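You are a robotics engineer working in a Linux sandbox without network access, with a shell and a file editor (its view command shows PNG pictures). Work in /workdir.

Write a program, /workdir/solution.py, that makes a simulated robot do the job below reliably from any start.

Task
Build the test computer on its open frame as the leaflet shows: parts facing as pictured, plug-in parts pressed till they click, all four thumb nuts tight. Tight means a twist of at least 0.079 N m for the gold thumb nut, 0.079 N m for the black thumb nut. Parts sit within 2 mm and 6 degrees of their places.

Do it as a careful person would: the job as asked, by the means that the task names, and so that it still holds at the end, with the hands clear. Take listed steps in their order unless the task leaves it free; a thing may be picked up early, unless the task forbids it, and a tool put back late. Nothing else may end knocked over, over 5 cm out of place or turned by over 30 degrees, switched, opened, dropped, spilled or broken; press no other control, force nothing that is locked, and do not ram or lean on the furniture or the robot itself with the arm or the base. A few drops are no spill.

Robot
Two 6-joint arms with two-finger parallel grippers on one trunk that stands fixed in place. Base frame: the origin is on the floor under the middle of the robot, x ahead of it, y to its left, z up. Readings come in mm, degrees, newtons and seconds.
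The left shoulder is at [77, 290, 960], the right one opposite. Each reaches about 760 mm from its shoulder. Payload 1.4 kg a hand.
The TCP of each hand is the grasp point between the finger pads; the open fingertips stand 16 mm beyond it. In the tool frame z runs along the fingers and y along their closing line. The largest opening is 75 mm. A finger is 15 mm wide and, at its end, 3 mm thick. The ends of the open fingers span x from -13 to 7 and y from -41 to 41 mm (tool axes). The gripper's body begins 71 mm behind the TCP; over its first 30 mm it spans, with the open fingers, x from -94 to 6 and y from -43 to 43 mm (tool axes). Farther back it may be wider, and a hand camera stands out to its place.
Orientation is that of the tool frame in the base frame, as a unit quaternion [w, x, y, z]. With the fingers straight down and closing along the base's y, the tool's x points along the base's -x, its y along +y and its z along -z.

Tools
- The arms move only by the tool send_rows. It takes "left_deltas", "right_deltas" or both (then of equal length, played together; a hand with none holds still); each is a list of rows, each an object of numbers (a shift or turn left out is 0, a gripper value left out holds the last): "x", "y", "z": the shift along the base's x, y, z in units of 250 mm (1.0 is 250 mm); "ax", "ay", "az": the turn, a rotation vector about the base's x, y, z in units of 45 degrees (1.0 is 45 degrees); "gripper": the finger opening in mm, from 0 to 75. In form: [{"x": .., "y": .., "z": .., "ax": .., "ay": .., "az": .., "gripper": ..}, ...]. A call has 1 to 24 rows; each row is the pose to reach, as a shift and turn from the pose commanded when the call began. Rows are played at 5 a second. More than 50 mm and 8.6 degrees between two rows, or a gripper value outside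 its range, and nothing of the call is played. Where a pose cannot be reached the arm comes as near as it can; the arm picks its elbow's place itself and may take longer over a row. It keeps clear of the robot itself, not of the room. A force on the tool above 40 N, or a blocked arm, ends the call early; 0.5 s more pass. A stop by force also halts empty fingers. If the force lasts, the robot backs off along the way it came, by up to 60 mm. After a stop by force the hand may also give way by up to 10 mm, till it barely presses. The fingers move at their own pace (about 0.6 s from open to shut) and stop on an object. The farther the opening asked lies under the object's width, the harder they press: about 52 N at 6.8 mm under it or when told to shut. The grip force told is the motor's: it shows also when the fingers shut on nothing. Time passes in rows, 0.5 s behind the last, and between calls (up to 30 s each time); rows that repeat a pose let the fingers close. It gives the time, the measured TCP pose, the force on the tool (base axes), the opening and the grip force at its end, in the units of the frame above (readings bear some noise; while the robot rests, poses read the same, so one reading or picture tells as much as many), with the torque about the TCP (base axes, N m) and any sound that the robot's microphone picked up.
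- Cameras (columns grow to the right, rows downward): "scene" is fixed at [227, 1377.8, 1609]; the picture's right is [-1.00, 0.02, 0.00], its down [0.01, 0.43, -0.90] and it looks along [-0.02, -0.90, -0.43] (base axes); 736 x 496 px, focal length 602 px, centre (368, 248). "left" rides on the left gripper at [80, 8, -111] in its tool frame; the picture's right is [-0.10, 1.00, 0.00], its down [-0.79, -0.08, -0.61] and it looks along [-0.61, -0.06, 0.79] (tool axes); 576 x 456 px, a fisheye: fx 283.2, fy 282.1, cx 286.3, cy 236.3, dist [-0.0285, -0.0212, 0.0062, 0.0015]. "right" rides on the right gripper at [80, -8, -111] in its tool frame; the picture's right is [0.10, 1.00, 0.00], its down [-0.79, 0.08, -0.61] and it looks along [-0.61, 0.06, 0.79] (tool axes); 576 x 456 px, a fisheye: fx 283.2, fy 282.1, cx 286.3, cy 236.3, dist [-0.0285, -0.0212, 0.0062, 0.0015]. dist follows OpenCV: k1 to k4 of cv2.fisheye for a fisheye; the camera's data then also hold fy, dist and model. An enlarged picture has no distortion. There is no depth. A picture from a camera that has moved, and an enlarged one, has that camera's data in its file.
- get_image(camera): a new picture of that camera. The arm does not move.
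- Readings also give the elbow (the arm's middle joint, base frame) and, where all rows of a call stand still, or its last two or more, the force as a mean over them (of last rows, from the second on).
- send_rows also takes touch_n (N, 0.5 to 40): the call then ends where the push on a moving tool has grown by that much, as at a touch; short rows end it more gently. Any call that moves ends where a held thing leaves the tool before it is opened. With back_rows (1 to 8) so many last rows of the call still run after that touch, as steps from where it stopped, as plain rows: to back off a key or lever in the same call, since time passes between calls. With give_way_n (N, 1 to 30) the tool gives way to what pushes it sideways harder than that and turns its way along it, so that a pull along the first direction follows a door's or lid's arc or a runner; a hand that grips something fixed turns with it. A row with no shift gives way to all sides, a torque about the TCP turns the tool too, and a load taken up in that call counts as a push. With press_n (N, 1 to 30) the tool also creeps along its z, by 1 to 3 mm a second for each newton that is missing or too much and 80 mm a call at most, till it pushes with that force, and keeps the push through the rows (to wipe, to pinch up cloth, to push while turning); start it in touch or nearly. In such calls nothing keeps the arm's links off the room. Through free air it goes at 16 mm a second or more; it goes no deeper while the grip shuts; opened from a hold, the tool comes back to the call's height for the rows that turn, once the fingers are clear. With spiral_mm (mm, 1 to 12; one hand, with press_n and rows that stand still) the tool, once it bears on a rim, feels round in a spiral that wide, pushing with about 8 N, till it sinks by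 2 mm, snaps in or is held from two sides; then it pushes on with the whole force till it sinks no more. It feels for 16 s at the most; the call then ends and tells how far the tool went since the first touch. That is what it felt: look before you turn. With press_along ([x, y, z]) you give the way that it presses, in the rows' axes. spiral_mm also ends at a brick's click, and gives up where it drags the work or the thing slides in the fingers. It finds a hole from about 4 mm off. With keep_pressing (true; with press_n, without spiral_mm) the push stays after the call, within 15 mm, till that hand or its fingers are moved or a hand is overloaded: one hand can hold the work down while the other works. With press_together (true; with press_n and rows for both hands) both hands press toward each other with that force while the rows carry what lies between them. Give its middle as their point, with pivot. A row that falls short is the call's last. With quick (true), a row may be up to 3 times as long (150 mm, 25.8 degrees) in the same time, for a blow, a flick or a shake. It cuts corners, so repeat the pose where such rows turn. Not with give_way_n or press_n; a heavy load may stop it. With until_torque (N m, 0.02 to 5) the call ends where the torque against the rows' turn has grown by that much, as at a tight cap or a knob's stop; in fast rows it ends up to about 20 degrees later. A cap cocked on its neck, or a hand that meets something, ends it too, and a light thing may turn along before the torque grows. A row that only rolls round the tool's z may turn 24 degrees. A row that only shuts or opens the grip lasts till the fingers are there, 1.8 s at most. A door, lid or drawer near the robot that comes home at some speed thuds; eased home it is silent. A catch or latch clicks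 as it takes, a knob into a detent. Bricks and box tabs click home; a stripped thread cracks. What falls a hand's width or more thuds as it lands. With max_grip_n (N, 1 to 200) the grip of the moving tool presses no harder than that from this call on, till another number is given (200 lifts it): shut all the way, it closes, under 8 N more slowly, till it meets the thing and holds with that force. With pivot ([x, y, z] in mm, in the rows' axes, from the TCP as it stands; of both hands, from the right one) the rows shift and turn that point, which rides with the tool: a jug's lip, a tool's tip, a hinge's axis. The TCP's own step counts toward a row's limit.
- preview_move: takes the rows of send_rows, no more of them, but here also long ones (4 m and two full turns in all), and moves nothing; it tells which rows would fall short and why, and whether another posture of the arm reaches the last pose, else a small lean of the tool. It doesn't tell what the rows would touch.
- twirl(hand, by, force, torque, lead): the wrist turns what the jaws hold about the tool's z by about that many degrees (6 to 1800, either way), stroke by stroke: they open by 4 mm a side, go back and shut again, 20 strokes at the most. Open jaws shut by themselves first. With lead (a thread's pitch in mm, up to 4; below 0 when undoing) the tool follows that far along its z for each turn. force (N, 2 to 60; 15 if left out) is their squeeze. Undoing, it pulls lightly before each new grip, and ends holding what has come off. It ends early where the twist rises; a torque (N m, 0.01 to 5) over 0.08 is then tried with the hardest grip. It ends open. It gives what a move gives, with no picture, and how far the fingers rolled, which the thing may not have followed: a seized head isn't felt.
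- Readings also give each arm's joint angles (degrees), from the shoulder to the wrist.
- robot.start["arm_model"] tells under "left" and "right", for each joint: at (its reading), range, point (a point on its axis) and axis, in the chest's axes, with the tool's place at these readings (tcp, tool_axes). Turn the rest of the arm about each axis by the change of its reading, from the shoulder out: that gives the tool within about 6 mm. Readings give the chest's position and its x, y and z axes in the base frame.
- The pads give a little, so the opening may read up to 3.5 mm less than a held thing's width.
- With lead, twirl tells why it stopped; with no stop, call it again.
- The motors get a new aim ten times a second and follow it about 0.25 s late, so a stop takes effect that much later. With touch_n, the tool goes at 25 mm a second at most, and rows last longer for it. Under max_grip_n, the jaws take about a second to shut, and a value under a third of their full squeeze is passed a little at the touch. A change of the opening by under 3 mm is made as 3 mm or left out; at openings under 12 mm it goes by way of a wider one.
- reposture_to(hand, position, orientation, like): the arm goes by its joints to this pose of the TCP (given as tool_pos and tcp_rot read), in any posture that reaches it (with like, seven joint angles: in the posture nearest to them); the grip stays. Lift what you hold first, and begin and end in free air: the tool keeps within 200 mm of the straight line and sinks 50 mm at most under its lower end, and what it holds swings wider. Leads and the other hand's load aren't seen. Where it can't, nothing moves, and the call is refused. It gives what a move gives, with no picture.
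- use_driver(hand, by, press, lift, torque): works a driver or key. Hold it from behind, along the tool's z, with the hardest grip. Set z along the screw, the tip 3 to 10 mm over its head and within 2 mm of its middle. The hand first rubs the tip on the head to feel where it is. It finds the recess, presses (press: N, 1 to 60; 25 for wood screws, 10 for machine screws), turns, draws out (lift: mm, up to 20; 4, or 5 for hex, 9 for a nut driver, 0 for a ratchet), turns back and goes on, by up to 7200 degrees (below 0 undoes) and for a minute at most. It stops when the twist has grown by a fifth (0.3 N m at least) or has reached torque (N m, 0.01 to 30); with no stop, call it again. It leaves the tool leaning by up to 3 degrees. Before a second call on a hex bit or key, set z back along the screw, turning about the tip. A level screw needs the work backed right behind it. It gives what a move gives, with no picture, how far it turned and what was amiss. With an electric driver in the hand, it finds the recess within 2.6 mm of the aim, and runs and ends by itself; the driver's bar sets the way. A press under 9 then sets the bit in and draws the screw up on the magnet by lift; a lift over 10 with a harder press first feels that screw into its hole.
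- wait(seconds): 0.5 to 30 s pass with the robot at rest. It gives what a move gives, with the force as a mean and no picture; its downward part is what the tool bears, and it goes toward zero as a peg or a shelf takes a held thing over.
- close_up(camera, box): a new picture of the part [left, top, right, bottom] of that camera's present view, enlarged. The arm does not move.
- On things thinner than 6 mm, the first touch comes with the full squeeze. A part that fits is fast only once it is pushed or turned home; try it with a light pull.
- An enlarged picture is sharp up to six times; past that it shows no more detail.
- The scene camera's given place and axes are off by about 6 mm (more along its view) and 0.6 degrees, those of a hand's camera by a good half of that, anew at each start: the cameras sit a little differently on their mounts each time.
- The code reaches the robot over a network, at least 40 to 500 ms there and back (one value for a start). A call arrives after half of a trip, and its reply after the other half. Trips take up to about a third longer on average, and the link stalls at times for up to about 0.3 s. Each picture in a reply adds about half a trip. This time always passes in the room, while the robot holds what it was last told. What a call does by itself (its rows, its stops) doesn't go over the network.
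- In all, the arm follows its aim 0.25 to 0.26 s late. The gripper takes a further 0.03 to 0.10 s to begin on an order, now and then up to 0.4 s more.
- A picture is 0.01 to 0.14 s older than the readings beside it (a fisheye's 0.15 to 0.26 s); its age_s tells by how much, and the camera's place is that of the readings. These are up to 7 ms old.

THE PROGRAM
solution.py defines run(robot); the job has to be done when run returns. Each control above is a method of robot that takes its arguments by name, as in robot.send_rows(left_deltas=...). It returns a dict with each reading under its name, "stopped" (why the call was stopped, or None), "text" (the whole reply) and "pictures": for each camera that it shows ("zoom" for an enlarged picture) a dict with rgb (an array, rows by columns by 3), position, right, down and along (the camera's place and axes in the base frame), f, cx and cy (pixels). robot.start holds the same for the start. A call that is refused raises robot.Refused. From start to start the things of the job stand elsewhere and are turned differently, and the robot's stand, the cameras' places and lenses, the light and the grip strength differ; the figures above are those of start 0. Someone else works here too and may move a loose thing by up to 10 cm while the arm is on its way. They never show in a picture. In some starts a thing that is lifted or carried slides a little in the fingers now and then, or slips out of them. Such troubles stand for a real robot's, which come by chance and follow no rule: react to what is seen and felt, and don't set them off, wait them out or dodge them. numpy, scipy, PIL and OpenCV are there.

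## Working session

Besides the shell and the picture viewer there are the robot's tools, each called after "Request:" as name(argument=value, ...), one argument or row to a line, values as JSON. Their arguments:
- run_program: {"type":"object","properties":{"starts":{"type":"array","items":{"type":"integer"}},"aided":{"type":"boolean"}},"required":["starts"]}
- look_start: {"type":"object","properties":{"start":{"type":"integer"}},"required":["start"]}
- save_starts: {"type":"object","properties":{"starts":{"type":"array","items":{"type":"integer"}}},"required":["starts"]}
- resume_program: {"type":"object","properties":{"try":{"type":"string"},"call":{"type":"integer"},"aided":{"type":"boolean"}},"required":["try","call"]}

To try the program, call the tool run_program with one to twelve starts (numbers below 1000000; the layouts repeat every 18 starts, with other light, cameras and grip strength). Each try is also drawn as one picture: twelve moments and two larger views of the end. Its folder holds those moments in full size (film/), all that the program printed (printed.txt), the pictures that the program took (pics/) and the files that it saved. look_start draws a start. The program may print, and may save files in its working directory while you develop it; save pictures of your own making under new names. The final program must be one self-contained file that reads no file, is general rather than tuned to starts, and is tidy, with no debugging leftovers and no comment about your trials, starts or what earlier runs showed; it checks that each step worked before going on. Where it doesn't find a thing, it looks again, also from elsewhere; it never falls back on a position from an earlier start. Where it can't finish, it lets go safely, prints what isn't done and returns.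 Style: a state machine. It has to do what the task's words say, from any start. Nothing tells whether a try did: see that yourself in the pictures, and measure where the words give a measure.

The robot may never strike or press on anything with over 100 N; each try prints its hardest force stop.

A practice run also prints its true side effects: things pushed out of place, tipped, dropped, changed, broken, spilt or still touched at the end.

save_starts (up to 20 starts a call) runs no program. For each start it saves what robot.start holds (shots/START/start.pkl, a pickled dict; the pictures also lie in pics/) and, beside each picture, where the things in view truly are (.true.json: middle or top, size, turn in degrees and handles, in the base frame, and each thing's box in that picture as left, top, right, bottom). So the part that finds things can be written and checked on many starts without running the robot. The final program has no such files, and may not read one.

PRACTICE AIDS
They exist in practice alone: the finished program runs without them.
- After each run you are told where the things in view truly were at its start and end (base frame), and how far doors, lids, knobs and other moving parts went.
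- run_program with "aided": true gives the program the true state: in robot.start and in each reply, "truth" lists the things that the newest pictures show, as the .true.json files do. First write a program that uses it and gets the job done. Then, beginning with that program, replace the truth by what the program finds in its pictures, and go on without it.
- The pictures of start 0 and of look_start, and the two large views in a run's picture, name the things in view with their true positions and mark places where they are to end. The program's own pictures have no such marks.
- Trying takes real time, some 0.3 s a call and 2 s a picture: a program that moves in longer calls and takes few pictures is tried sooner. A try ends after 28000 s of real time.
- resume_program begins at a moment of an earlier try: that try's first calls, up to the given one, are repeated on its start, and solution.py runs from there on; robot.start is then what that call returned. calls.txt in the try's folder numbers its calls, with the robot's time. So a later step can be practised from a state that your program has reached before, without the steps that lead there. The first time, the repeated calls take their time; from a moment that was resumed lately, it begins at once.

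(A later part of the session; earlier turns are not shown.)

```bash
cd /workdir && cat src/i_skills.py
```

```text
# ---------------------------------------------------------------------- goals

class Seat:
    """Where a part belongs. rim: how far above it the part meets its socket. early: how far above it to let go.
    lee: how far toward the near side to come down, so as to pass a tall neighbour."""

    good_enough = 10.0

    def __init__(self, computer, name, local, rim, way="laid", early=0.0, lee=0.0):
        self.computer, self.name, self.local, self.rim, self.early, self.lee = computer, name, local, rim, early, lee
        self.screwed, self.plugged = way == "screwed", way == "plugged"
        self.forces = () if early else (6, 12, 18, 23, 27) if self.plugged else (5,)
        self.snug, self.fast, self.presses, self.hardest, self.turned = False, False, 0, 0.0, 0.0

    def poses(self, kind):
        count = 24 if kind.repeats > 4 else kind.repeats
        return np.array([self.computer.pose @ self.local @ pose(axes=rz(360 * k / count)) for k in range(count)])

    def align(self, thing):
        """Of the poses that count as seated, settles on the one that is most like a part's."""
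        self.local = inverse(self.computer.pose) @ min(self.poses(thing.kind), key=lambda place: gap(place, thing.pose)[1])

    def holds(self, across, low, high):
        """Whether a part has its foot in the socket, going by its sideways error and its least and greatest height."""
        return across < 3.0 and high < self.rim + 1.0 or across < 6.5 and low < self.rim - 2.5 and high < self.rim + 1.0

    def options(self, planner, thing, grasps):
        """The poses that count as seated, with the cost and finger room for each arm and grasp."""
        places = self.poses(thing.kind)
        released = np.array([raised(place, 3.5 if self.screwed else self.early) for place in places])
        relief = planner.scene.relief(thing, extra=[(thing.shape, released[0])])
        costs, rooms = planner.standing_costs(grasps, released, relief, 3.0, 2.0)
        if self.screwed:
            turning = np.maximum.accumulate([np.roll(costs, steps, axis=0) for steps in range(7)])
            costs = np.minimum(turning[6], turning[3] + 8.0)
        for place, side, index in np.argwhere(np.isfinite(costs) & (len(self.forces) > 1)):
            arm, frame = planner.arms[side], grasps.frames[index]
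            strength = arm.strength(arm.calibration.roughly(places[place] @ frame), inverse(frame)[:3, 3])
            costs[place, side, index] += max(max(self.forces) - strength, 0.0) * (0.05 * min(self.rim, 10.0) + self.presses)
        return places, costs, rooms


class Aside:
    """Any free place on the bench outside a banned region."""

    good_enough = 40.0

    def __init__(self, banned):
        self.banned = banned

    def options(self, planner, thing, grasps):
        relief = planner.scene.relief(thing)
        places = planner.bench_places(thing.kind, relief, thing.kind.stands[0], self.banned)
        costs, rooms = planner.taking_costs(grasps, places, relief, relief)
        return places, costs + 6.0 * (places[:, 2, 2] < 0.9)[:, None, None], rooms


def seats(computer):
    """The leaflet's steps in their order."""
    def on_board(x, y, z):
        return pose(np.add(BOARD_ON_FRAME, (x, y, z)))

    x, y = CPU_AT
    steps = [("mainboard", on_board(0, 0, 0), 9.3),
             *(("gold nut", on_board(-HOLE_SPREAD, side * HOLE_SPREAD, 0), 7.7, "screwed", 8.5) for side in (1, -1)),
             ("processor", on_board(x, y, 3.3), 2.5),
             ("contact frame", on_board(x, y, 5.9), 13.7),
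             ("heat sink", on_board(-13, 53, 1), 3.8, "plugged"),
             *(("black nut", on_board(x, y + side * STUD_SPREAD, 12.9), 6.7, "screwed", 6.5) for side in (1, -1)),
             ("power module", on_board(-4, -76, 1), 9.9, "plugged"),
             *(("memory", on_board(slot, 0, 1), 5.9, "plugged") for slot in (-44, -63)),
             ("cooler", on_board(x, y, 7.6), 5.3, "plugged"),
             ("fan", on_board(x + CRADLE_AT[0], y, 7.6 + CRADLE_AT[2] + 40), 18.0, "plugged", 10.0, 6.0),
             ("button", pose((-62, -99, PLATE_TOP)), 5.2, "plugged"),
             ("drive", pose((35, -101, PLATE_TOP + 1)), 21.0, "plugged"),
             ("card", on_board(16, 76, 1), 9.3, "plugged")]
    return [Seat(computer, *step) for step in steps]


# --------------------------------------------------------------------- skills

OUTLOOKS = (((400, 430, 1000), 10, 5), ((400, 150, 1000), -20, 5), ((500, 130, 990), -25, 20), ((520, 380, 990), -15, 20))
NOOKS = (((370, 300, 950), 0, -12), ((600, 220, 935), -10, 30), ((370, 150, 945), -45, -8), ((570, 70, 935), -30, 30),
         ((400, 400, 945), 45, 0), ((600, 400, 935), 10, 30))


class Skills:
    """What the hands can do, each with a check that it worked."""

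    def __init__(self, scene):
        self.scene, self.planner, self.arms = scene, Planner(scene), scene.arms

    # ---- moving and looking

    def other(self, arm):
        return self.arms[arm is self.arms[0]]

    def travel(self, arm, q):
        arm.watching = False
        if self.scene.bench.local is None or not arm.oriented:
            arm.follow([q])
        else:
            arm.follow(self.planner.way(arm, q), 40.0 if arm.load is None else 30.0 if arm.load.shape.radius > 20 else 16.0)

    def go(self, arm, tool):
        self.travel(arm, within_range(arm.calibration.exact(tool)))

    def park(self, arm):
        if np.abs(arm.goal - arm.resting).max() > 1.0:
            self.travel(arm, arm.resting)

    def make_way(self, arm):
        """Sends the other arm out of the way."""
        self.park(self.other(arm))

    def look_from(self, arm, outlook, first=False):
        (x, y, z), yaw, pitch = outlook
        mirror = arm.chain.mirror
        self.make_way(arm)
        if self.scene.bench.local is not None:
            ground = self.scene.relief().maps[-1].take(Relief.cells(np.array([x, y * mirror])))
            z = max(z, ground + 45.0 + 2.0 * (0 if arm.load is None else arm.load.shape.radius))
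        self.travel(arm, within_range(arm.chain.joints(pose((x, y * mirror, z), hand_axes(yaw * mirror, pitch)))))
        if arm.load is None and arm.opening < 70:
            arm.grip(75)
        if not arm.oriented:
            self.scene.calibrate(arm)
        if first:
            self.scene.orient(arm)
        if arm.oriented:
            self.scene.scan(arm)

    def look_over(self, thing, swing):
        """Scans the surroundings of a thing, or of the place where it was lost, with the nearer hand."""
        point = thing.last[:3, 3] if thing.local is None else thing.middle
        arm = min(self.arms, key=lambda arm: norm((point - arm.chain.base)[:2]))
        way = (point - arm.chain.base) * (1, 1, 0)
        x, y, _ = arm.chain.base + unit(way) * np.clip(norm(way), 330, 500)
        yaw, pitch = math.degrees(math.atan2(way[1], way[0])) + swing, np.interp(norm(way), (420, 600), (5, 22))
        self.look_from(arm, ((max(x, 330), y * arm.chain.mirror, BENCH_TOP + 195), yaw * arm.chain.mirror, pitch))
        if thing.local is None:
            self.scene.look_back(arm, thing)

    def get_clear(self, arm):
        """Brings a hand up out of whatever it was at, and finds out whether it still holds its load."""
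        if arm.load is not None:
            arm.grip(0)
            if not arm.holds(arm.load.width):
                self.lose(arm)
        if arm.load is None and 3 < arm.opening < 70:
            arm.grip(arm.opening + 5)
        inward = unit((arm.chain.base - arm.tool[:3, 3]) * (1, 1, 0))
        for way in (UP, -arm.tool[:3, 2], unit(UP + inward)) if arm.tool[2, 3] < BENCH_TOP + 185 else ():
            with contextlib.suppress(Trouble):
                return arm.slide(shifted(arm.tool, 45.0 * way), 8.0)

    def lay_down(self, arm):
        """Leaves a held thing on a free place, as it lies best or else as it is held."""
        thing = arm.load
        move = self.planner.plan(thing, Aside(None))
        if move is None or move.action == "hand_over":
            spots = self.planner.free_spots(self.scene.relief(), thing.shape.radius)
            spot = min(spots, key=lambda spot: norm(spot - arm.chain.base), default=thing.middle * (1, 1, 0) + BENCH_TOP * UP)
            lowest = apply(thing.pose, thing.shape.corners)[:, 2].min()
            place = shifted(thing.pose, spot - (*thing.middle[:2], lowest))
            move = Move("put_down", arm, inverse(thing.local), thing.width, place, thing.width + 12, 0.0)
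        self.put_down(move)

    # ---- taking and leaving

    def pick(self, move, thing):
        if self.take(move, thing):
            move.arm.slide(raised(move.arm.tool, 35.0), 8.0)
            self.check_hold(move.arm)

    def take(self, move, thing):
        """Takes hold of a thing, unless it turns out to lie otherwise than planned. Gives whether it did."""
        arm, scene = move.arm, self.scene
        self.make_way(arm)
        arm.grip(move.opening)
        self.go(arm, thing.pose @ move.grasp @ backed(STAND_OFF))
        if not self.find_again(arm, thing):
            return False
        grasp = one_grasp(thing.kind, move.grasp, move.width)
        costs, rooms = self.planner.standing_costs(grasp, scene.grounded(thing)[None], scene.relief(thing), steep=0.0)
        if not np.isfinite(costs[0, self.arms.index(arm), 0]):
            return False
        if abs(move.width + 2 * Relief.GAPS[rooms[0, 0]] - move.opening) > 1:
            arm.grip(move.width + 2 * Relief.GAPS[rooms[0, 0]])
        self.close_on(arm, thing, move.grasp, move.width)
        return True

    def headroom(self, thing, grasp):
        """How far to raise a grasp so that the fingers are over the thing."""
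        tips = apply(thing.pose @ grasp, (0, 0, TIP))
        return max(apply(thing.pose, thing.shape.corners)[:, 2].max() - tips[2] + 18.0, 35.0)

    def close_on(self, arm, thing, grasp, width):
        """Brings the open fingers round a thing and takes it."""
        before, near = (thing.pose @ grasp @ backed(distance) for distance in (32.0, 12.0))
        arm.follow(arm.line(arm.tool, before) + arm.line(before, near), 12.0)
        self.pinch(arm, thing, grasp, width, -10.0 * near[:3, 2])
        held = inverse(thing.pose) @ arm.tool
        square = turn(np.degrees(np.cross(held[:3, 1], grasp[:3, 1]))) if thing.kind.repeats <= 4 else np.eye(3)
        held = pose(held[:3, 3] + grasp[:3, 1] * ((grasp[:3, 3] - held[:3, 3]) @ grasp[:3, 1]), square @ held[:3, :3])
        thing.put(inverse(held), variances((1.1, 0.4, 1.0, 1.0, 1.5, 1.0)), arm)
        arm.load, thing.width = thing, width

    def pinch(self, arm, thing, grasp, width, back):
        depth, blocked = min(1.0, 0.06 * np.ptp(thing.shape.corners, axis=0).min() + 0.3), 0
        for attempt in range(7):
            arm.approach(thing.pose @ grasp, back)
            if attempt == 0 and not (self.scene.look_at(arm, thing, STILL, SLIPPED if thing.hand else NUDGED) or self.hidden(arm, thing)):
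                raise Trouble(f"the {thing.name} is not between the fingers")
            miss = (inverse(thing.pose @ grasp) @ arm.tool)[:3, 3]
            trace("close_on miss", miss)
            if np.all(np.abs(miss) < np.array([1.5, 1.5, depth]) * (1 + 0.15 * attempt)):
                break
            if miss[2] < -4.5:
                blocked += 1
                if blocked == 3:
                    raise Trouble(f"the fingers do not get round the {thing.name}")
                above = grasp @ backed(4.0 - miss[2])
                self.settle(arm, lambda: thing.pose @ above, back)
                self.scene.look_at(arm, thing, UNSURE if thing.hand else SETTLED)
        arm.grip(0)
        trace("gripped", arm.opening, width)
        if not arm.holds(width) or arm.opening > width + 2.5:
            arm.grip(width + 12)
            raise Trouble(f"the fingers shut to {arm.opening:.0f} mm on the {thing.name}")

    def check_hold(self, arm):
        thing = arm.load
        if not arm.holds(thing.width):
            raise Trouble(f"the {thing.name} slipped out of the fingers")

    def lose(self, arm):
        self.scene.distrust(arm.load.middle)
        arm.load.forget()
        arm.load = None

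    def let_go(self, arm, opening, spread=(1.0, 1.0, 1.0, 1.5, 1.5, 2.0)):
        thing, place = arm.load, arm.load.pose
        arm.grip(opening)
        thing.put(place, variances(spread))
        arm.load = None

    def put_down(self, move):
        arm, thing = move.arm, move.arm.load
        self.make_way(arm)
        self.go(arm, raised(move.place, 22.0) @ inverse(thing.local))
        self.check_hold(arm)
        self.scene.look_at(arm, thing, SLIDING, SLIPPED)
        arm.approach(raised(move.place, 4.0) @ inverse(thing.local), 10.0 * UP)
        arm.slide(raised(move.place, -2.5) @ inverse(thing.local), 2.5)
        self.ease(arm)
        self.let_go(arm, move.opening)
        thing.local = settled(thing.kind, thing.local, apply(move.place, thing.shape.corners)[:, 2].min())
        arm.slide(raised(arm.tool @ backed(STAND_OFF), 3.0), 8.0)

    def hand_over(self, move, thing):
        giver, taker, scene = thing.hand, move.arm, self.scene
        self.make_way(giver)
        self.go(giver, move.place @ inverse(thing.local))
        self.check_hold(giver)
        scene.look_at(giver, thing, SLIDING, SLIPPED)
        taker.grip(move.opening)
        self.go(taker, thing.pose @ move.grasp @ backed(STAND_OFF))
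        if not scene.look_at(taker, thing, UNSURE, SLIPPED):
            raise Trouble(f"the {taker.side} hand does not see the {thing.name} in the other one")
        width = thing.width
        self.close_on(taker, thing, move.grasp, move.width)
        giver.load = None
        taker.slide(taker.tool)
        giver.grip(width + 14)
        giver.slide(giver.tool @ backed(STAND_OFF), 10.0)
        self.park(giver)
        self.check_hold(taker)

    def draw(self, move):
        """Draws the frame along by one of its studs, taking some of its weight."""
        arm, scene, frame = move.arm, self.scene, self.scene.computer
        self.make_way(arm)
        self.go(arm, raised(frame.pose @ move.grasp, 35.0))
        if not scene.look_at(arm, frame, STANDING, NUDGED):
            frame.forget()
            raise Trouble("the frame is not where it was")
        arm.grip(move.opening)
        arm.slide(raised(frame.pose @ move.grasp, 12.0))
        self.pinch(arm, frame, move.grasp, move.width, 10.0 * UP)
        start, tips = arm.tool, (0, 0, TIP - 4)
        with contextlib.suppress(Trouble):
            arm.haul(arm.line(start, shifted(start, move.shift)), 10.0 * unit(move.shift) + 8.0 * UP, tips)
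        trace("drawn", move.shift, apply(arm.tool, tips) - apply(start, tips), gap(start, arm.tool), arm.force, arm.opening)
        arm.push(arm.tool, np.zeros(3), tips)
        shift = (apply(arm.tool, tips) - apply(start, tips)) * (1, 1, 0)
        stud = min(STUDS, key=lambda stud: norm(move.grasp[:2, 3] - stud))
        frame.put(towed(frame, apply(frame.pose, (*stud, 0)), shift)[-1], variances((6, 6, 0.2, 0.1, 0.1, 5)))
< truncated lines 301-435 >
...rt just over its socket."""
        for attempt in range(4):
            arm.approach(raised(self.place(seat), seat.rim + 2.8) @ inverse(thing.local), 10.0 * UP)
            if attempt == 0:
                self.watch(arm, thing, seat)
            across, heights = self.miss(thing, seat)
            trace("hover", across, heights.min(), heights.max(), arm.goal - arm.posture.q)
            if heights.min() > seat.rim + 14.0:
                raise Trouble(f"the {thing.name} is caught on its way down")
            if norm(across) < 1.0 + 0.2 * attempt:
                return

    def lower(self, arm, thing, seat, height):
        """Aims a held part at a height over its place."""
        arm.slide(raised(self.place(seat), height) @ inverse(thing.local), 2.5)
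        trace("lower", *self.miss(thing, seat), arm.force, arm.heard)

    def bear_down(self, arm, thing, seat, force):
        """Presses a held part straight down where it stands."""
        arm.push(arm.tool, -force * UP, apply(thing.local, (0, 0, thing.shape.low[2])))
        trace("bear", force, *self.miss(thing, seat), arm.force, arm.heard)

    def inside(self, thing, seat):
        across, heights = self.miss(thing, seat)
        if seat.rim < 3.0:
            return norm(across) < 1.2 and heights.max() < seat.rim + 0.3
        return norm(across) < 2.2 and heights.max() < seat.rim - min(2.0, 0.35 * seat.rim)

    def carry_to(self, arm, thing, seat):
        self.make_way(arm)
        self.go(arm, self.place(seat) @ pose((-seat.lee, 0, seat.rim + 16.0)) @ inverse(thing.local))
        self.check_hold(arm)
        if thing.width < 18 and thing.shape.radius > 25:
            self.call_witness(thing)
        self.watch(arm, thing, seat)

    def feel_in(self, arm, thing, seat, radius):
        """Lowers a held part into its socket, feeling round for it if it lands on the rim."""
        self.hover(arm, thing, seat)
        self.lower(arm, thing, seat, seat.rim - 3.0)
        if not self.inside(thing, seat):
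            self.bear_down(arm, thing, seat, 4.0)
        if not self.inside(thing, seat):
            foot = apply(thing.local, (0, 0, thing.shape.low[2]))
            arm.stir(raised(self.place(seat), seat.rim - 1.0) @ inverse(thing.local), radius, 4.0, foot)
            trace("stir", *self.miss(thing, seat), arm.force, arm.heard)

    def look_in_touch(self, arm, thing, seat):
        self.call_witness(thing)
        arm.calibration.wander(20.0)
        self.watch(arm, thing, seat)
        arm.calibration.wander(20.0)
        trace("in touch", *self.miss(thing, seat))

    def insert(self, arm, thing, seat, radius):
        """One try at setting a held part into its socket and pressing it home. Gives whether it is in."""
        self.feel_in(arm, thing, seat, radius)
        if not self.inside(thing, seat) and not arm.clicked:
            self.look_in_touch(arm, thing, seat)
        across, heights = self.miss(thing, seat)
        if self.inside(thing, seat):
            self.lower(arm, thing, seat, seat.early - 1.5)
        elif not (seat.plugged and norm(across) < 1.3 and heights.max() < seat.rim - 0.5):
            return arm.clicked
        self.press_home(arm, thing, seat)
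        if heights.max() > seat.rim - 2.5 and seat.plugged and not (arm.clicked or seat.early):
            self.look_in_touch(arm, thing, seat)
            return self.inside(thing, seat)
        return True

    def press_home(self, arm, thing, seat):
        """Presses a held part ever harder, until it clicks or the arm has no more to give."""
        seat.hardest = arm.strength(arm.posture.q, thing.local[:3, 3])
        with contextlib.suppress(Trouble):
            for force in np.unique(np.minimum(seat.forces, seat.hardest)):
                if not arm.clicked:
                    self.bear_down(arm, thing, seat, force)
            self.ease(arm)

    def fit(self, move, seat):
        """Sets a held part into its place, presses it till it clicks if it is to, and lets go of it."""
        arm, thing = move.arm, move.arm.load
        self.carry_to(arm, thing, seat)
        arm.clicked = False
        if not any(self.insert(arm, thing, seat, radius) for radius in (1.5, 2.0, 2.0, 2.5, 3.0)):
            raise Trouble(f"the {thing.name} does not go into its place")
        self.leave(move, seat)

    def refit(self, move, thing, seat):
        """Takes a new hold of a part that stands high in its socket, and presses it again."""
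        if self.take(move, thing):
            move.arm.clicked = False
            self.lower(move.arm, thing, seat, -1.5)
            self.press_home(move.arm, thing, seat)
            self.leave(move, seat)

    def leave(self, move, seat):
        arm, thing = move.arm, move.arm.load
        self.let_go(arm, move.opening)
        self.retire(arm, thing, seat, self.headroom(thing, inverse(thing.pose) @ arm.tool))

    def retire(self, arm, thing, seat, height):
        """Draws a hand back from a part, which is fast if it has clicked and not popped out again."""
        seat.fast = seat.plugged and arm.clicked
        self.expect(thing, seat)
        self.withdraw(arm, height)
        seat.fast &= arm.clicked

    def expect(self, thing, seat):
        """Takes a part that has been let go of to stand in its socket, where one with a narrow foot may lean."""
        height, feet = 0.3 * seat.rim * (seat.plugged and not seat.fast), thing.shape.feet
        leaning = np.clip(140.0 / np.ptp(feet, axis=0)[1::-1], 1.0, 1.0 if seat.fast else 4.0)
        about_foot = lever(shifted(self.place(seat), self.place(seat)[:3, :3] @ feet.mean(0)), apply(self.place(seat), thing.shape.middle))
        doubt = about_foot @ variances((0.4, 0.4, 1.0 + 0.5 * height, *leaning, 0.7)) @ about_foot.T
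        thing.put_on(self.scene.computer, raised(seat.local, height), doubt)

    def press(self, thing, seat):
        """Sets a part that stands in its socket upright under the fingertips, and presses it until it clicks."""
        arm, touch, opening = self.planner.prod(thing, seat.presses)
        self.make_way(arm)
        self.go(arm, raised(thing.pose @ touch, 25.0))
        self.sight_in(arm, thing, seat)
        arm.grip(opening)
        upright, tips = self.place(seat) @ touch, apply(inverse(touch), thing.kind.crown)
        leaning = shifted(upright, apply(thing.pose - self.place(seat), thing.kind.crown))
        way = -unit(self.place(seat)[:3, :3] @ thing.kind.crown)
        self.settle(arm, lambda: raised(leaning, 3.0), 8.0 * UP)
        arm.clicked = False
        arm.slide(raised(leaning, -1.0), 2.5)
        with contextlib.suppress(Trouble):
            arm.push(arm.tool, -5.0 * UP, tips)
            arm.haul(arm.line(arm.tool, raised(upright, (arm.tool - upright)[2, 3])), 5.0 * way, tips)
        self.force_home(arm, upright, tips, way, self.place(seat)[:3, np.ptp(thing.shape.feet, axis=0)[:2].argmin()], seat.presses)
        arm.push(arm.tool, np.zeros(3), tips, 3)
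        self.retire(arm, thing, seat, 25.0)
        return arm

    def force_home(self, arm, upright, tips, way, across, attempt):
        """Pushes with the fingertips until there is a click: ever harder, then swinging across the socket, in late attempts briskly."""
        def push(force, rows=5):
            if not arm.clicked:
                arm.push(raised(upright, (arm.tool - upright)[2, 3]), force, tips, rows)
                trace("press", force, (arm.tool - upright)[:3, 3], turn_of(arm.tool @ inverse(upright)), arm.force, arm.heard)

        limit = arm.strength(arm.posture.q, tips)
        if limit > 20.0:
            with contextlib.suppress(Trouble):
                for force in np.unique(np.minimum((14, 21, 27, 31, 35), limit)):
                    push(force * way)
                for share in (0.07, -0.07, 0.14, -0.14) if limit > 27.0 else ():
                    push(min(limit, 34.0) * (way + share * across), 6)
        if limit < 34.0 or attempt > 0:
            with contextlib.suppress(Trouble):
                push(min(0.75 * limit, 24.0) * way)
                if not arm.clicked:
                    arm.lean_on(way, 4.0 * across, tips)
        if attempt > 1:
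            with contextlib.suppress(Trouble):
                push(min(0.6 * limit, 18.0) * way)
                push(min(2.2 * limit, 46.0) * (way + 0.06 * (attempt % 3 - 1) * across), 2)

    def settle(self, arm, target, back):
        """Comes to a pose again and again until the hand is close to it."""
        for attempt in range(4):
            arm.approach(target(), back)
            if norm((arm.tool - target())[:2, 3]) < 1.2 + 0.3 * attempt:
                return

    # ---- thumb nuts

    def orbit(self, arm, tool, middle, relief, elbow):
        """How far a hand can go round a vertical axis from a pose: clockwise (below zero) and the other way."""
        angles = np.arange(-240, 241, 10)
        tools = np.array([turned_about(tool, middle, rz(angle)) for angle in angles])
        q = arm.calibration.roughly(tools)
        free = (leeway(q) > 3) & np.isfinite(self.planner.reach_costs(arm, tools, relief)) & (q[:, 2] > elbow)
        free &= (relief.room(tools, np.full(len(tools), 15.0)) >= 0) & (np.abs(q[:, 5] - q[24, 5]) < np.abs(angles) + 60)
        return angles[(angles <= 0) & ~free].max(initial=-250) + 10, angles[(angles >= 0) & ~free].min(initial=250) - 10

    def start_nut(self, arm, thing, seat):
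        """Gets a held nut onto its stud and turns it until it holds against a light pull."""
        for radius in (1.5, 2.0, 2.0, 2.5, 3.0):
            self.feel_in(arm, thing, seat, radius)
            start, middle = arm.tool, thing.pose[:3, 3]
            angle = np.clip(self.orbit(arm, raised(start, 6.0), middle, self.scene.relief(), 25)[0], -120, -40)
            arm.spin(start, angle, 7.0, -4.0 * UP, middle)
            low = self.miss(thing, seat)[1].max()
            arm.push(arm.tool, 6.5 * UP, np.zeros(3))
            high = self.miss(thing, seat)[1].max()
            trace("start nut", angle, low, high, arm.force, arm.opening)
            self.check_hold(arm)
            if high < low + 4.5:
                return
            self.withdraw(arm, 12.0)
            arm.spin(arm.tool, -angle, 12.0)
        raise Trouble(f"the {thing.name} does not catch its thread")

    def strokes(self, arm, thing, seat):
        """The worth of the handiest stroke round a nut's place, the hand's pose at its end and its angle."""
        middle, relief, options = self.place(seat)[:3, 3], self.scene.relief(thing), []
        way = middle - arm.chain.base
        for pitch, swing in itertools.product((0, 10, 20, 30, 40), (0, 45, -45)):
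            axes = hand_axes(math.degrees(math.atan2(way[1], way[0])) + swing, pitch)
            tool = pose(middle + UP * (seat.early + 3.0 + 0.4 * (pitch > 0)) - axes @ (0.1 * pitch, 0.0, TIP - 3.0), axes)
            first, last = self.orbit(arm, tool, middle, relief, 38)
            options.append((last - first - 1.5 * pitch - 200 * (last - first < 40), turned_about(tool, middle, rz(first)), last - first))
        return max(options, key=lambda option: option[0])

    def fasten(self, move, seat):
        """Starts a held nut on its stud and lets go of it."""
        arm, thing = move.arm, move.arm.load
        self.carry_to(arm, thing, seat)
        seat.snug, seat.turned = False, 0.0
        self.start_nut(arm, thing, seat)
        self.ease(arm)
        self.let_go(arm, 21.0)
        self.withdraw(arm, 18.0)

    def tighten(self, thing, seat):
        """Turns a started nut stroke by stroke until the wrist feels it tight, and once more in a short stroke."""
        def worth(option):
            return option[1] + 90 * (gap(option[0].tool, thing.pose)[0] < 60)

        thing.put_on(self.scene.computer, raised(seat.local, 3.0), variances((0.3, 0.3, 2.0, 0.5, 0.5, 1.0)))
        arm, _, end, angle = max(((arm, *self.strokes(arm, thing, seat)) for arm in self.arms), key=worth)
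        trace("strokes", arm.side, end[2, 2], angle)
        if angle < 30:
            raise Trouble(f"no hand can go round the {thing.name}")
        end = self.stand_round(arm, thing, seat, end)
        middle = self.place(seat)[:3, 3]
        for _ in range(math.ceil(3400 / angle)):
            stroke, snug = min(angle, 70) if seat.snug else angle, seat.snug
            arm.spin(end, stroke, 22.0, middle=middle, opening=21.0)
            seat.turned, held = seat.turned + stroke, False
            with contextlib.suppress(Trouble):
                arm.spin(turned_about(end, middle, rz(stroke)), -stroke, 18.0, middle=middle, opening=0.0)
                held = arm.holds(thing.width)
            lag, torque = arm.chain.mirror * (arm.posture.q[5] - arm.aim[5]), -arm.moment @ arm.tool[:3, 2]
            trace("stroke", held, seat.turned, lag, torque, arm.opening, (arm.tool - end)[:3, 3], arm.heard)
            seat.snug = lag > 1.15 or lag > 0.8 and torque > 0.1 if held else seat.turned > 1700
            if snug and seat.snug:
                seat.fast = True
                arm.grip(21.0)
                self.expect(thing, seat)
                self.withdraw(arm, 25.0)
                return arm
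            if not held:
                arm.grip(21.0)
                raise Trouble(f"the fingers have slipped off the {thing.name}")
        raise Trouble(f"the {thing.name} does not get tight")

    def stand_round(self, arm, thing, seat, tool):
        """Brings the open fingers round a nut on its stud."""
        local = inverse(self.place(seat)) @ tool
        if gap(arm.tool, thing.pose)[0] < 60 and not seat.turned:
            arm.follow([arm.calibration.exact(raised(tool, 18.0))])
        else:
            self.make_way(arm)
            self.go(arm, raised(tool, 30.0))
            if not self.sight_in(arm, thing, seat):
                seat.snug = False
                thing.forget()
                raise Trouble(f"the {thing.name} has left its stud")
        tool = self.place(seat) @ local
        if abs(arm.opening - 21.0) > 3:
            arm.grip(21.0)
        arm.approach(raised(tool, 9.0), 9.0 * UP)
        arm.slide(tool, 3.0)
        return tool

    def inspect(self, arm, thing, seat):
        """Looks at a part that has been let go of. Gives its sideways error and its least and greatest height over its place."""
        arm.grip(75)
        if not self.sight_in(arm, thing, seat):
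            return np.inf, np.inf, np.inf
        across, heights = self.miss(thing, seat)
        trace("inspect", across, heights.min(), heights.max())
        return norm(across), *heights

    def join(self, thing, seat):
        """Makes a fitted part one with the computer."""
        computer = self.scene.computer
        computer.shape = joined([(computer.shape, pose()), (thing.shape, seat.local)])
        computer.kind = Kind(computer.shape, GREEN, 0.0, rests=[pose()])
        self.scene.things.remove(thing)
        thing.local = None
```

```bash
cd /workdir && cat src/j_job.py src/h_slide.py
```

```text
# ------------------------------------------------------------------- the job

class Job:
    """The build as a state machine. Each state is a method that gives the name of the next one."""

    PATIENCE, PRESSES = 12, 6

    def __init__(self, robot):
        self.robot, self.scene = robot, Scene(robot)
        self.skills = Skills(self.scene)
        self.planner, self.arms = self.skills.planner, self.scene.arms
        self.steps = seats(self.scene.computer)
        self.goal = self.thing = self.move = self.hand = self.berth = self.failed = None
        self.pulls, self.lookouts, self.coaxings, self.start_afresh = 8, -1, 0, False
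        self.state, self.troubles, self.searches, self.shunned, self.set_aside = "survey", 0, 0, [], []

    def advance(self):
        try:
            self.state = getattr(self, self.state)()
        except (Trouble, self.robot.Refused) as trouble:
            print(f"Trouble in '{self.state}': {trouble}")
            self.troubles, self.failed = self.troubles + 1, self.state
            self.state = "recover" if self.troubles < self.PATIENCE else "finish"

    def survey(self):
        for arm in self.arms:
            self.skills.park(arm)
        for arm, outlook in itertools.product(self.arms, OUTLOOKS):
            self.skills.look_from(arm, outlook, first=True)
        return "choose"

    def choose(self):
        """Takes up the next step of the leaflet, once the frame stands within easy reach."""
        if not self.steps:
            return "finish"
        self.goal = self.steps[0]
        if self.scene.computer.local is None or (self.searches < 3 and self.strays()):
            return "search"
        if self.lookouts < 2 * len(NOOKS) - 1 and len(self.scene.placed()) < len(self.scene.things):
            return "search"
        if any(arm.load and (self.start_afresh or not self.pulls and arm.load.name != self.goal.name) for arm in self.arms):
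            self.goal = Aside(None)
            return self.decide([])
        self.start_afresh = False
        if self.pulls:
            return "arrange"
        things = [thing for thing in self.scene.named(self.goal.name) if thing.local is not None]
        for thing in things:
            if thing.hand is None and gap(thing.pose, self.skills.place(self.goal))[0] < 9 + self.goal.rim * self.goal.plugged:
                self.thing = thing
                if self.goal.screwed or self.goal.fast:
                    return "accept" if self.goal.fast else "tighten"
                self.goal.align(thing)
                across, heights = self.skills.miss(thing, self.goal)
                if self.goal.plugged and self.goal.holds(norm(across), *heights) and self.goal.presses < self.PRESSES:
                    return "press"
        return self.decide(things) if things else "search"

    def strays(self):
        """The things that have gone missing since they were seen."""
        return [thing for thing in self.scene.things if thing.local is None and thing.last is not None]

    def decide(self, things):
        """Plans for the one of some things that is easiest to bring to the goal."""
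        held = [arm.load for arm in self.arms if arm.load is not None]
        moves = [(self.planner.plan(thing, self.goal, self.shunned), thing) for thing in held or things]
        self.move, self.thing = min(moves, key=lambda entry: entry[0].cost if entry[0] else np.inf)
        trace("choose", self.thing.name, *((self.move.action, self.move.arm.side, self.move.cost, self.move.opening, (self.move.place @ self.move.grasp)[:3, 2], self.move.place[:3, 3]) if self.move else ()))
        return self.move.action if self.move else "coax"

    def arrange(self):
        """Clears the way for the frame and plans the next pull at it."""
        computer = self.scene.computer
        self.berth = self.planner.berth() if self.berth is None else self.berth
        lane = self.planner.lane(self.berth, 22.0)
        things = [thing for thing in self.scene.placed() if thing is not computer and self.scene.is_loose(thing)
                  and lane.distance(apply(thing.pose, thing.shape.corners)).min() <= (-22.0 if thing.shape.radius > 40 else 0.0)]
        if self.planner.remoteness(computer.pose, self.berth) > (25.0 if self.berth[0, 3] < 460 else 12.0) or any(arm.load for arm in self.arms):
            if things and self.troubles < 3 or any(arm.load for arm in self.arms):
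                self.goal = Aside(Relief([(lane, pose()), *self.planner.reserved()]))
                return self.decide(things)
            self.move = self.planner.pull(self.berth)
            trace("pull", gap(computer.pose, self.berth), *((self.move.arm.side, self.move.shift, self.move.grasp[:3, 3]) if self.move else ()))
            if self.move is not None:
                self.pulls -= 1
                return "draw"
        self.pulls = 0
        return "choose"

    def draw(self):
        self.skills.draw(self.move)
        return "choose"

    def search(self):
        """Looks round for what is missing: first where a thing was last, then from another place each time."""
        self.searches += 1
        if self.searches > 44:
            raise Trouble(f"no {self.goal.name} is to be seen")
        if self.strays() and self.searches % 12 in (1, 2):
            self.skills.look_over(self.strays()[0], (0, 50, -50)[self.searches % 3])
        else:
            self.lookouts += 1
            rounds, k = divmod(self.lookouts // 2, len(NOOKS + OUTLOOKS))
            (x, y, z), yaw, pitch = (NOOKS + OUTLOOKS)[k]
            self.skills.look_from(self.arms[self.lookouts % 2], ((x, y - 25 * (rounds % 3), z), yaw + 15 * (rounds % 3), pitch))
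        return "choose"

    def coax(self):
        """Plans for a thing that no grasp fits."""
        self.coaxings += 1
        self.move = Coaxer(self.planner).plan(self.thing) if self.thing.hand is None and self.coaxings < 25 else None
        if self.move is None:
            return "make_room"
        trace("coax", self.thing.name, self.move.action, self.move.arm.side, self.move.cost, self.move.opening, self.move.shift, self.move.place[:3, 3])
        return self.move.action

    def make_room(self):
        """Sets aside the nearest part that hems a thing in."""
        def apart(other):
            return other.shape.distance(apply(inverse(other.pose) @ self.thing.pose, self.thing.shape.corners)).min()

        others = [other for other in self.scene.placed() if other not in (self.thing, self.scene.computer, *self.set_aside)]
        for other in sorted(others, key=apart) if self.thing.hand is None else ():
            self.move = self.planner.plan(other, Aside(None), self.shunned) if apart(other) < 45 else None
            if self.move is not None:
                self.thing = other
                self.set_aside.append(other)
                return "pick"
        raise Trouble(f"the {self.thing.name} cannot be got hold of")

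    def drag(self):
        self.skills.drag(self.move, self.thing)
        return "choose"

    def shove(self):
        self.skills.shove(self.move, self.thing)
        return "choose"

    def tip_up(self):
        self.skills.tip_up(self.move, self.thing)
        return "choose"

    def pick(self):
        self.skills.pick(self.move, self.thing)
        return "choose"

    def put_down(self):
        self.skills.put_down(self.move)
        return "choose"

    def hand_over(self):
        self.skills.hand_over(self.move, self.thing)
        return "choose"

    def deliver(self):
        if isinstance(self.goal, Aside):
            return "put_down"
        self.goal.local, self.hand = inverse(self.scene.computer.pose) @ self.move.place, self.move.arm
        if self.goal.screwed:
            self.skills.fasten(self.move, self.goal)
            return "tighten"
        self.goal.presses = 0
        self.skills.fit(self.move, self.goal)
        return "check"

    def tighten(self):
        self.hand = self.skills.tighten(self.thing, self.goal)
        return "check"

    def check(self):
        """A part is done when it is seen in its place and, if it is to, has clicked or got tight."""
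        seat = self.goal
        across, low, high = self.skills.inspect(self.hand, self.thing, seat)
        if seat.plugged and not seat.fast and seat.holds(across, low, high) and seat.presses < self.PRESSES:
            weak = seat.forces and seat.hardest < max(seat.forces)
            return "refit" if weak and low > 4.0 and not seat.presses else "press"
        if not seat.fast and (across > 2.0 or high > 2.0 or low + high > seat.rim):
            if across == np.inf:
                self.thing.forget()
            raise Trouble(f"the {self.thing.name} does not sit right")
        if seat.plugged and not seat.fast:
            print(f"Not sure: the {seat.name} is down in its socket, but no click was heard")
        return "accept"

    def accept(self):
        self.skills.join(self.thing, self.steps.pop(0))
        self.troubles, self.searches, self.coaxings, self.shunned, self.set_aside = 0, 0, 0, [], []
        return "choose"

    def refit(self):
        self.goal.presses += 1
        self.move = self.planner.plan(self.thing, self.goal)
        if self.move is not None:
            self.hand = self.move.arm
            self.skills.refit(self.move, self.thing, self.goal)
        return "check" if self.thing.local is not None else "choose"

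    def press(self):
        try:
            self.hand = self.skills.press(self.thing, self.goal)
        finally:
            self.goal.presses += 1
        return "check"

    def recover(self):
        """Gets the hands clear and has the next try go another way."""
        if self.move is not None and self.failed in ("pick", "hand_over", "draw"):
            self.shunned.append((self.move.arm, self.move.grasp))
        for arm in self.arms:
            self.skills.get_clear(arm)
        self.start_afresh = self.troubles % 2 == 0
        lying = self.thing is not None and self.thing.local is not None and self.thing.hand is None
        return "review" if lying and self.failed in ("pick", "drag", "shove", "tip_up") else "choose"

    def review(self):
        """Looks what a mishap has done to a thing and its neighbours."""
        self.scene.distrust(self.thing.middle)
        self.skills.look_over(self.thing, (0, 40, -40)[self.troubles % 3])
        return "choose"

    def finish(self):
        """Leaves the hands empty and clear of everything."""
        for arm in sorted(self.arms, key=lambda arm: arm.load is None):
            with contextlib.suppress(Trouble, self.robot.Refused):
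                if self.steps:
                    self.skills.get_clear(arm)
                if arm.load is not None:
                    self.skills.lay_down(arm)
                self.skills.park(arm)
        for step in self.steps:
            print(f"Not done: the {step.name}")


def run(robot):
    job = Job(robot)
    while job.state is not None:
        job.advance()


# ------------------------------------------------- things that no grasp fits

class Chart:
    """The cheapest ways along which a thing can slide from where it lies."""

    STEP = 5

    def __init__(self, thing, relief, arms):
        hull = ConvexHull((apply(thing.pose, thing.shape.corners) - thing.middle)[:, :2])
        inner, outer = -hull.equations[:, 2].max(), np.linalg.norm(hull.points, axis=1).max()
        floor = max(relief.heights(thing.middle[:2] + 0.8 * hull.points[hull.vertices]).min() - BENCH_TOP, 0.0)
        tall, low, edge = (relief.spaces(*limits)[::self.STEP, ::self.STEP]
                           for limits in ((-np.inf, floor + 6.0), (-np.inf, floor + 2.0), (-1.0, np.inf)))
        self.points = np.moveaxis(np.indices(tall.shape), 0, -1) * self.STEP + Relief.CORNER
        reach = np.min([np.linalg.norm(self.points - arm.chain.base[:2], axis=-1) for arm in arms], axis=0)
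        danger = sum(weight * np.maximum(need - space, 0) for weight, need, space in (
            (0.6, outer + 6, tall), (6.0, inner + 2, tall), (0.2, outer + 4, low), (3.0, inner + 2, low),
            (0.5, 45, edge), (8.0, 18, edge), (0.03, reach, 520)))
        index, links = np.arange(tall.size).reshape(tall.shape), []
        for step in itertools.product(range(-2, 3), repeat=2):
            if math.gcd(*step) == 1:
                here, there = index[2:-2, 2:-2].ravel(), np.roll(index, step, (0, 1))[2:-2, 2:-2].ravel()
                worse = np.maximum(danger.flat[there] - danger.flat[here], 0)
                links.append((self.STEP * norm(step) * (1 + 0.05 * danger.flat[there]) + 4.0 * worse, here, there))
        weights, *ends = map(np.concatenate, zip(*links))
        graph = coo_matrix((weights, ends), (tall.size,) * 2)
        self.costs, self.before = dijkstra(graph, indices=self.cell(thing.middle), return_predecessors=True)

    def cell(self, point):
        cells = np.rint((point[..., :2] - Relief.CORNER) / self.STEP).astype(int)
        return np.ravel_multi_index(tuple(np.moveaxis(cells, -1, 0)), self.points.shape[:2], mode="clip")

    def legs(self, goal):
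        """Ends of straight first legs of the way to a point."""
        cells = [self.cell(goal)]
        while self.before[cells[-1]] >= 0:
            cells.append(self.before[cells[-1]])
        way = np.vstack([self.points.reshape(-1, 2)[cells[:0:-1]], goal[:2]])
        straight = [k for k in range(1, len(way)) if norm(way[k] - way[0]) < 130
                    and np.abs((way[:k] - way[0]) @ unit(way[k] - way[0])[::-1].dot(np.diag((1, -1)))).max() < 5.0]
        return [way[k] for k in sorted({math.ceil(share * max(straight, default=0)) for share in (1.0, 0.6, 0.3)})]


def tipping_path(flip):
    """Tool poses and forces that roll the flat fan up over a tray's edge, which is the y axis, with x into the tray."""
    contact, tools, forces = np.array([-80.0, 0.0, 11.0]), [], []
    for angle in range(0, 91, 10):
        axes = hand_axes(180, np.interp(angle, (0, 90), (-20, 0))) @ rz(flip)
        tools.append(pose(ry(angle) @ contact - axes @ rz(-flip) @ (2.8 if flip else 6.6, 0, TIP), axes))
        forces.append(-6.0 * unit(ry(angle) @ contact))
    return np.array(tools), np.array(forces)


@functools.lru_cache(maxsize=None)
def pointings():
    """Poses of a shut hand whose lowest point is the origin, each with its roll."""
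    result = []
    for yaw, pitch, roll in itertools.product(range(-90, 91, 15), (0, 15, 30, 45, 55, 64), (0, 60, -60, 90, -90, 115, -115)):
        axes = hand_axes(yaw, pitch) @ rz(roll)
        tips = SHUT_TIPS @ axes.T
        result.append((pose(-tips[tips[:, 2] < tips[:, 2].min() + 0.3].mean(0), axes), roll))
    return result


class Coaxer:
    """Plans to slide a thing with the fingertips until it can be grasped, or, for the flat fan, tipped up."""

    def __init__(self, planner):
        self.planner, self.scene, self.arms = planner, planner.scene, planner.arms

    def plan(self, thing):
        if not self.scene.is_loose(thing):
            return None
        relief, here = self.scene.relief(thing), self.scene.grounded(thing)
        lying = settled(thing.kind, here, apply(here, thing.shape.corners)[:, 2].min())
        if np.ptp(apply(lying, thing.shape.corners)[:, 2]) > 35:
            return self.shove(thing, relief)
        chart = Chart(thing, relief, self.arms)
        if (lying @ grasps_of(thing.kind).frames)[:, 2, 2].min() < -0.12:
            goal = self.handy_place(thing, here, lying, relief, chart)
            return None if goal is None else self.stroke(thing, relief, chart, goal, 0.0)
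        tipping = self.tipping(thing, relief, chart)
        if tipping is None:
            return None
        goal = apply(tipping.place, (-48, 0, 0))
        askew = wrap(heading(tipping.place) - math.degrees(math.atan2(thing.pose[1, 1], thing.pose[0, 1])), 90)
        depth, along, _ = apply(inverse(tipping.place), thing.middle)
        if -64 < depth < -36 and abs(along) < 9 and abs(askew) < 16:
            return tipping
        return self.stroke(thing, relief, chart, goal, askew)

    def handy_place(self, thing, here, lying, relief, chart):
        """The point nearest along the chart where the thing is easy to grasp, unless it is so where it lies."""
        points, grasps = chart.points[::3, ::3].reshape(-1, 2), grasps_of(thing.kind)
        points = points[np.argsort(chart.costs[chart.cell(points)])][6:1500]
        for part in [thing.middle[None, :2], *np.array_split(points, 30)]:
            places = np.array([shifted(lying if len(part) > 1 else here, np.r_[point - thing.middle[:2], 0]) for point in part])
            costs = (self.planner.taking_costs(grasps, places, relief, relief)[0] + grasps.costs).min((1, 2))
            if costs.min() < (9.0 if len(part) > 1 else 7.0):
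                return part[np.argmin(costs + chart.costs[chart.cell(part)] / 25)] if len(part) > 1 else None

    def tipping(self, thing, relief, chart):
        """The move that tips the flat fan up at the best place along the trays' edges."""
        walls = []
        for tray, frame in trays():
            corners = apply(self.scene.bench.pose @ frame, tray.solids[0].corners[4:])
            for first, last in zip(corners, np.roll(corners, -1, 0)):
                along = unit(last - first)
                axes = np.c_[np.cross(UP, along), -along, UP]
                walls += [pose(first + along * length, axes) for length in np.arange(25, norm(last - first) - 25, 4)]
        walls = np.array(walls)
        lying, standing, near = (relief.heights(placed(walls, sheet(oblong(xs, (-half, half), 0), 2.0))).max(1) - BENCH_TOP
                                 for xs, half in (((-92, -3), 44), ((2, 17), 44), ((2, 25), 54)))
        middles = placed(walls, np.array([[-48.0, 0, 0]]))[:, 0]
        aside = np.abs(np.einsum("ki,ki->k", thing.middle - middles, walls[:, :3, 1]))
        extra = chart.costs[chart.cell(middles)] / 40 + 3.0 * (near > 5) + np.minimum(aside, 12) / 8
        good = (lying < 1) & (standing < 5) & (relief.heights(middles) > BENCH_TOP - 1)
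        walls, extra, moves = walls[good], extra[good], []
        for flip, opening in ((0, 40.0), (90, 0.0), (-90, 0.0)):
            tools = tipping_path(flip)[0][::3]
            path = Grasps([shifted(tools[0], (-25, 0, 0)), *tools], [opening] * 5, np.zeros(5))
            costs = self.planner.standing_costs(path, walls, relief)[0].max(2) + extra[:, None] + abs(flip) / 30
            if np.isfinite(costs).any():
                k, side = np.unravel_index(costs.argmin(), costs.shape)
                moves.append(Move("tip_up", self.arms[side], flip, 0.0, walls[k], opening, costs.min()))
        return min(moves, key=lambda move: move.cost, default=None)

    def touches(self, thing, way):
        """Ways to set the fingertips on a thing's top, in its own frame. Those of a flat hand find little hold there."""
        offsets = [-5.0 * way] if thing.shape.radius < 20 else [0 * way, *(26.0 * rz(angle)[:, 0] for angle in range(0, 360, 45))]
        touches = list(self.rakes(thing, way))
        for offset in offsets:
            above = thing.middle + offset + 150.0 * UP
            drop = cast([(thing.shape, thing.pose)], above, -UP[None])[0][0]
            for pointing, roll in pointings() if np.isfinite(drop) else ():
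                frame = inverse(thing.pose) @ shifted(pointing, above - drop * UP)
                paired = thing.name == "fan" and not offset.any() and not roll
                cost = 0.02 * norm(offset) + 0.05 * abs(np.cross(offset, way)[2]) + 15.0 * (lean(pointing) < 145)
                touches.append((frame, 54.0 * paired, cost))
        return Grasps(*zip(*touches))

    def rakes(self, thing, way):
        """Ways to lay the shut fingers of a flat hand over a thing's far edge."""
        own, line = Relief([(thing.shape, thing.pose)]), thing.middle - np.outer(np.arange(thing.shape.radius), way)
        edge = line[own.heights(line) > own.heights(line).max() - 1.0][-1]
        for pointing, _ in pointings():
            ahead = unit(pointing[:3, 2] * (1, 1, 0) + 1e-6 * way)
            if lean(pointing) < 145 and ahead @ way < -0.88:
                tool = shifted(pointing, edge + 8.0 * ahead)
                points = GLOVE.at(tool[None], np.zeros(1))[0]
                yield inverse(thing.pose) @ raised(tool, (own.heights(points) - points[:, 2]).max()), 0.0, 1.0

    def stroke(self, thing, relief, chart, goal, askew):
        """The best straight slide along the way to a goal, which with two fingertips also turns the thing."""
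        whole, moves = self.scene.relief(), []
        for end in chart.legs(goal):
            shift = np.r_[end - thing.middle[:2], 0.0]
            touches = self.touches(thing, unit(shift))
            start = self.planner.standing_costs(touches, raised(thing.pose, 3.5)[None], whole)[0][0] + touches.costs
            for paired in (False, True):
                chosen = np.isfinite(start).any(0) & ((touches.widths > 0) == paired)
                angle = paired * np.clip(askew, -15 - 0.5 * norm(shift), 15 + 0.5 * norm(shift))
                places = np.array([shifted(turned_about(thing.pose, thing.middle, rz(share * angle)), share * shift)
                                   for share in (0.25, 0.5, 0.75, 1.0)])
                some = touches.some(chosen)
                costs = start[:, chosen] + self.planner.standing_costs(some, places, relief)[0].max(0)
                if np.isfinite(costs).any():
                    side, k = np.unravel_index(costs.argmin(), costs.shape)
                    cost = costs.min() - 12.0 * math.log(norm(shift) + 5) - 0.2 * abs(angle) - paired
                    moves.append(Move("drag", self.arms[side], some.frames[k], 0.0, places[-1], some.widths[k], cost, shift))
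        return min(moves, key=lambda move: move.cost, default=None)

    def walls(self, thing):
        """Points on a thing's steep sides that a fingertip can come down to, each with a way to push there."""
        own, span = Relief([(thing.shape, thing.pose)], self.scene.bare), np.arange(-thing.shape.radius - 10, thing.shape.radius)
        for angle, aside in itertools.product(range(0, 360, 20), span[::9]):
            way = rz(angle)[:, 0]
            line = thing.middle + aside * np.cross(UP, way) + np.outer(span, way)
            heights = own.heights(line)
            steep = heights[3:] - heights[:-3] > 14
            for k in np.flatnonzero(steep[:-1] & ~steep[1:]):
                for height in {heights[k + 3] - 9.0, np.clip(BENCH_TOP + 22.0, heights[k] + 5.0, heights[k + 3] - 9.0)}:
                    start = np.r_[line[k, :2], height] - 9.0 * way
                    (far,), _, (normal,), _ = cast([(thing.shape, thing.pose)], start, way[None])
                    if far < 20 and normal @ way < -0.75:
                        yield start, start + far * way, way

    def unease(self, thing, places, relief):
        """How hard a thing is to grasp at some places, going by its best few grasps with and without its neighbours."""
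        grasps, result = grasps_of(thing.kind), 0.0
        for share, ground in ((1.0, relief), (0.4, self.scene.bare)):
            costs = (self.planner.taking_costs(grasps, places, ground, ground)[0] + grasps.costs).reshape(len(places), -1)
            result += share * np.minimum(np.sort(costs)[:, :3], 16.0).mean(1)
        return result

    def shove(self, thing, relief):
        """The sideways push after which a tall thing is likely to be easiest to grasp."""
        planner, step, pushes = self.planner, 13.0, []
        snags = relief.maps[1].take(relief.cells(apply(thing.pose, thing.kind.skin))) - apply(thing.pose, thing.kind.skin)[:, 2]
        for start, contact, way in self.walls(thing):
            places = towed(thing, contact, 6 * step * way)
            points = placed(places, thing.kind.skin)
            snag = (relief.maps[1].take(relief.cells(points)) - points[..., 2] - np.maximum(snags, 1.0)).max(1)
            free = (snag < 6.0) & (relief.heights(points).min(1) > BENCH_TOP - 1) & [gap(thing.pose, place)[1] < 55 for place in places]
            places = places[:np.argmin([*free, False])]
            if len(places) >= 2:
                costs = np.convolve(np.r_[22.4, self.unease(thing, places, relief), 22.4], (0.3, 0.5, 0.2), "valid")
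                middles = placed(places, thing.shape.middle[None])[:, 0, :2]
                reach = np.min([np.linalg.norm(middles - arm.chain.base[:2], axis=1) for arm in self.arms], axis=0)
                costs += 0.02 * np.abs(reach - 450) + 0.1 * np.maximum(reach - 640, 0)
                costs += np.maximum.accumulate(np.maximum(snag[:len(places)], 0)) + 0.03 * (contact[2] - BENCH_TOP)
                k = costs.argmin()
                pushes.append((costs[k], start, contact - start + (k + 1) * step * way, places[k]))
        whole, moves = self.scene.relief(), []
        hands = Grasps([frame for frame, _ in pointings()], np.zeros(len(pointings())), np.zeros(len(pointings())))
        for cost, start, shift, place in sorted(pushes, key=lambda push: push[0]):
            costs = np.maximum(*(planner.standing_costs(hands, pose(point)[None], ground)[0][0]
                                 for point, ground in ((start, whole), (start + shift, relief))))
            side, k = np.unravel_index(costs.argmin(), costs.shape)
            if np.isfinite(costs.min()):
                grasp = inverse(thing.pose) @ shifted(hands.frames[k], start)
                moves.append(Move("shove", self.arms[side], grasp, 0.0, place, 0.0, cost + 0.5 * costs.min(), shift))
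            if len(moves) == 12:
                break
        return min(moves, key=lambda move: move.cost, default=None)
```

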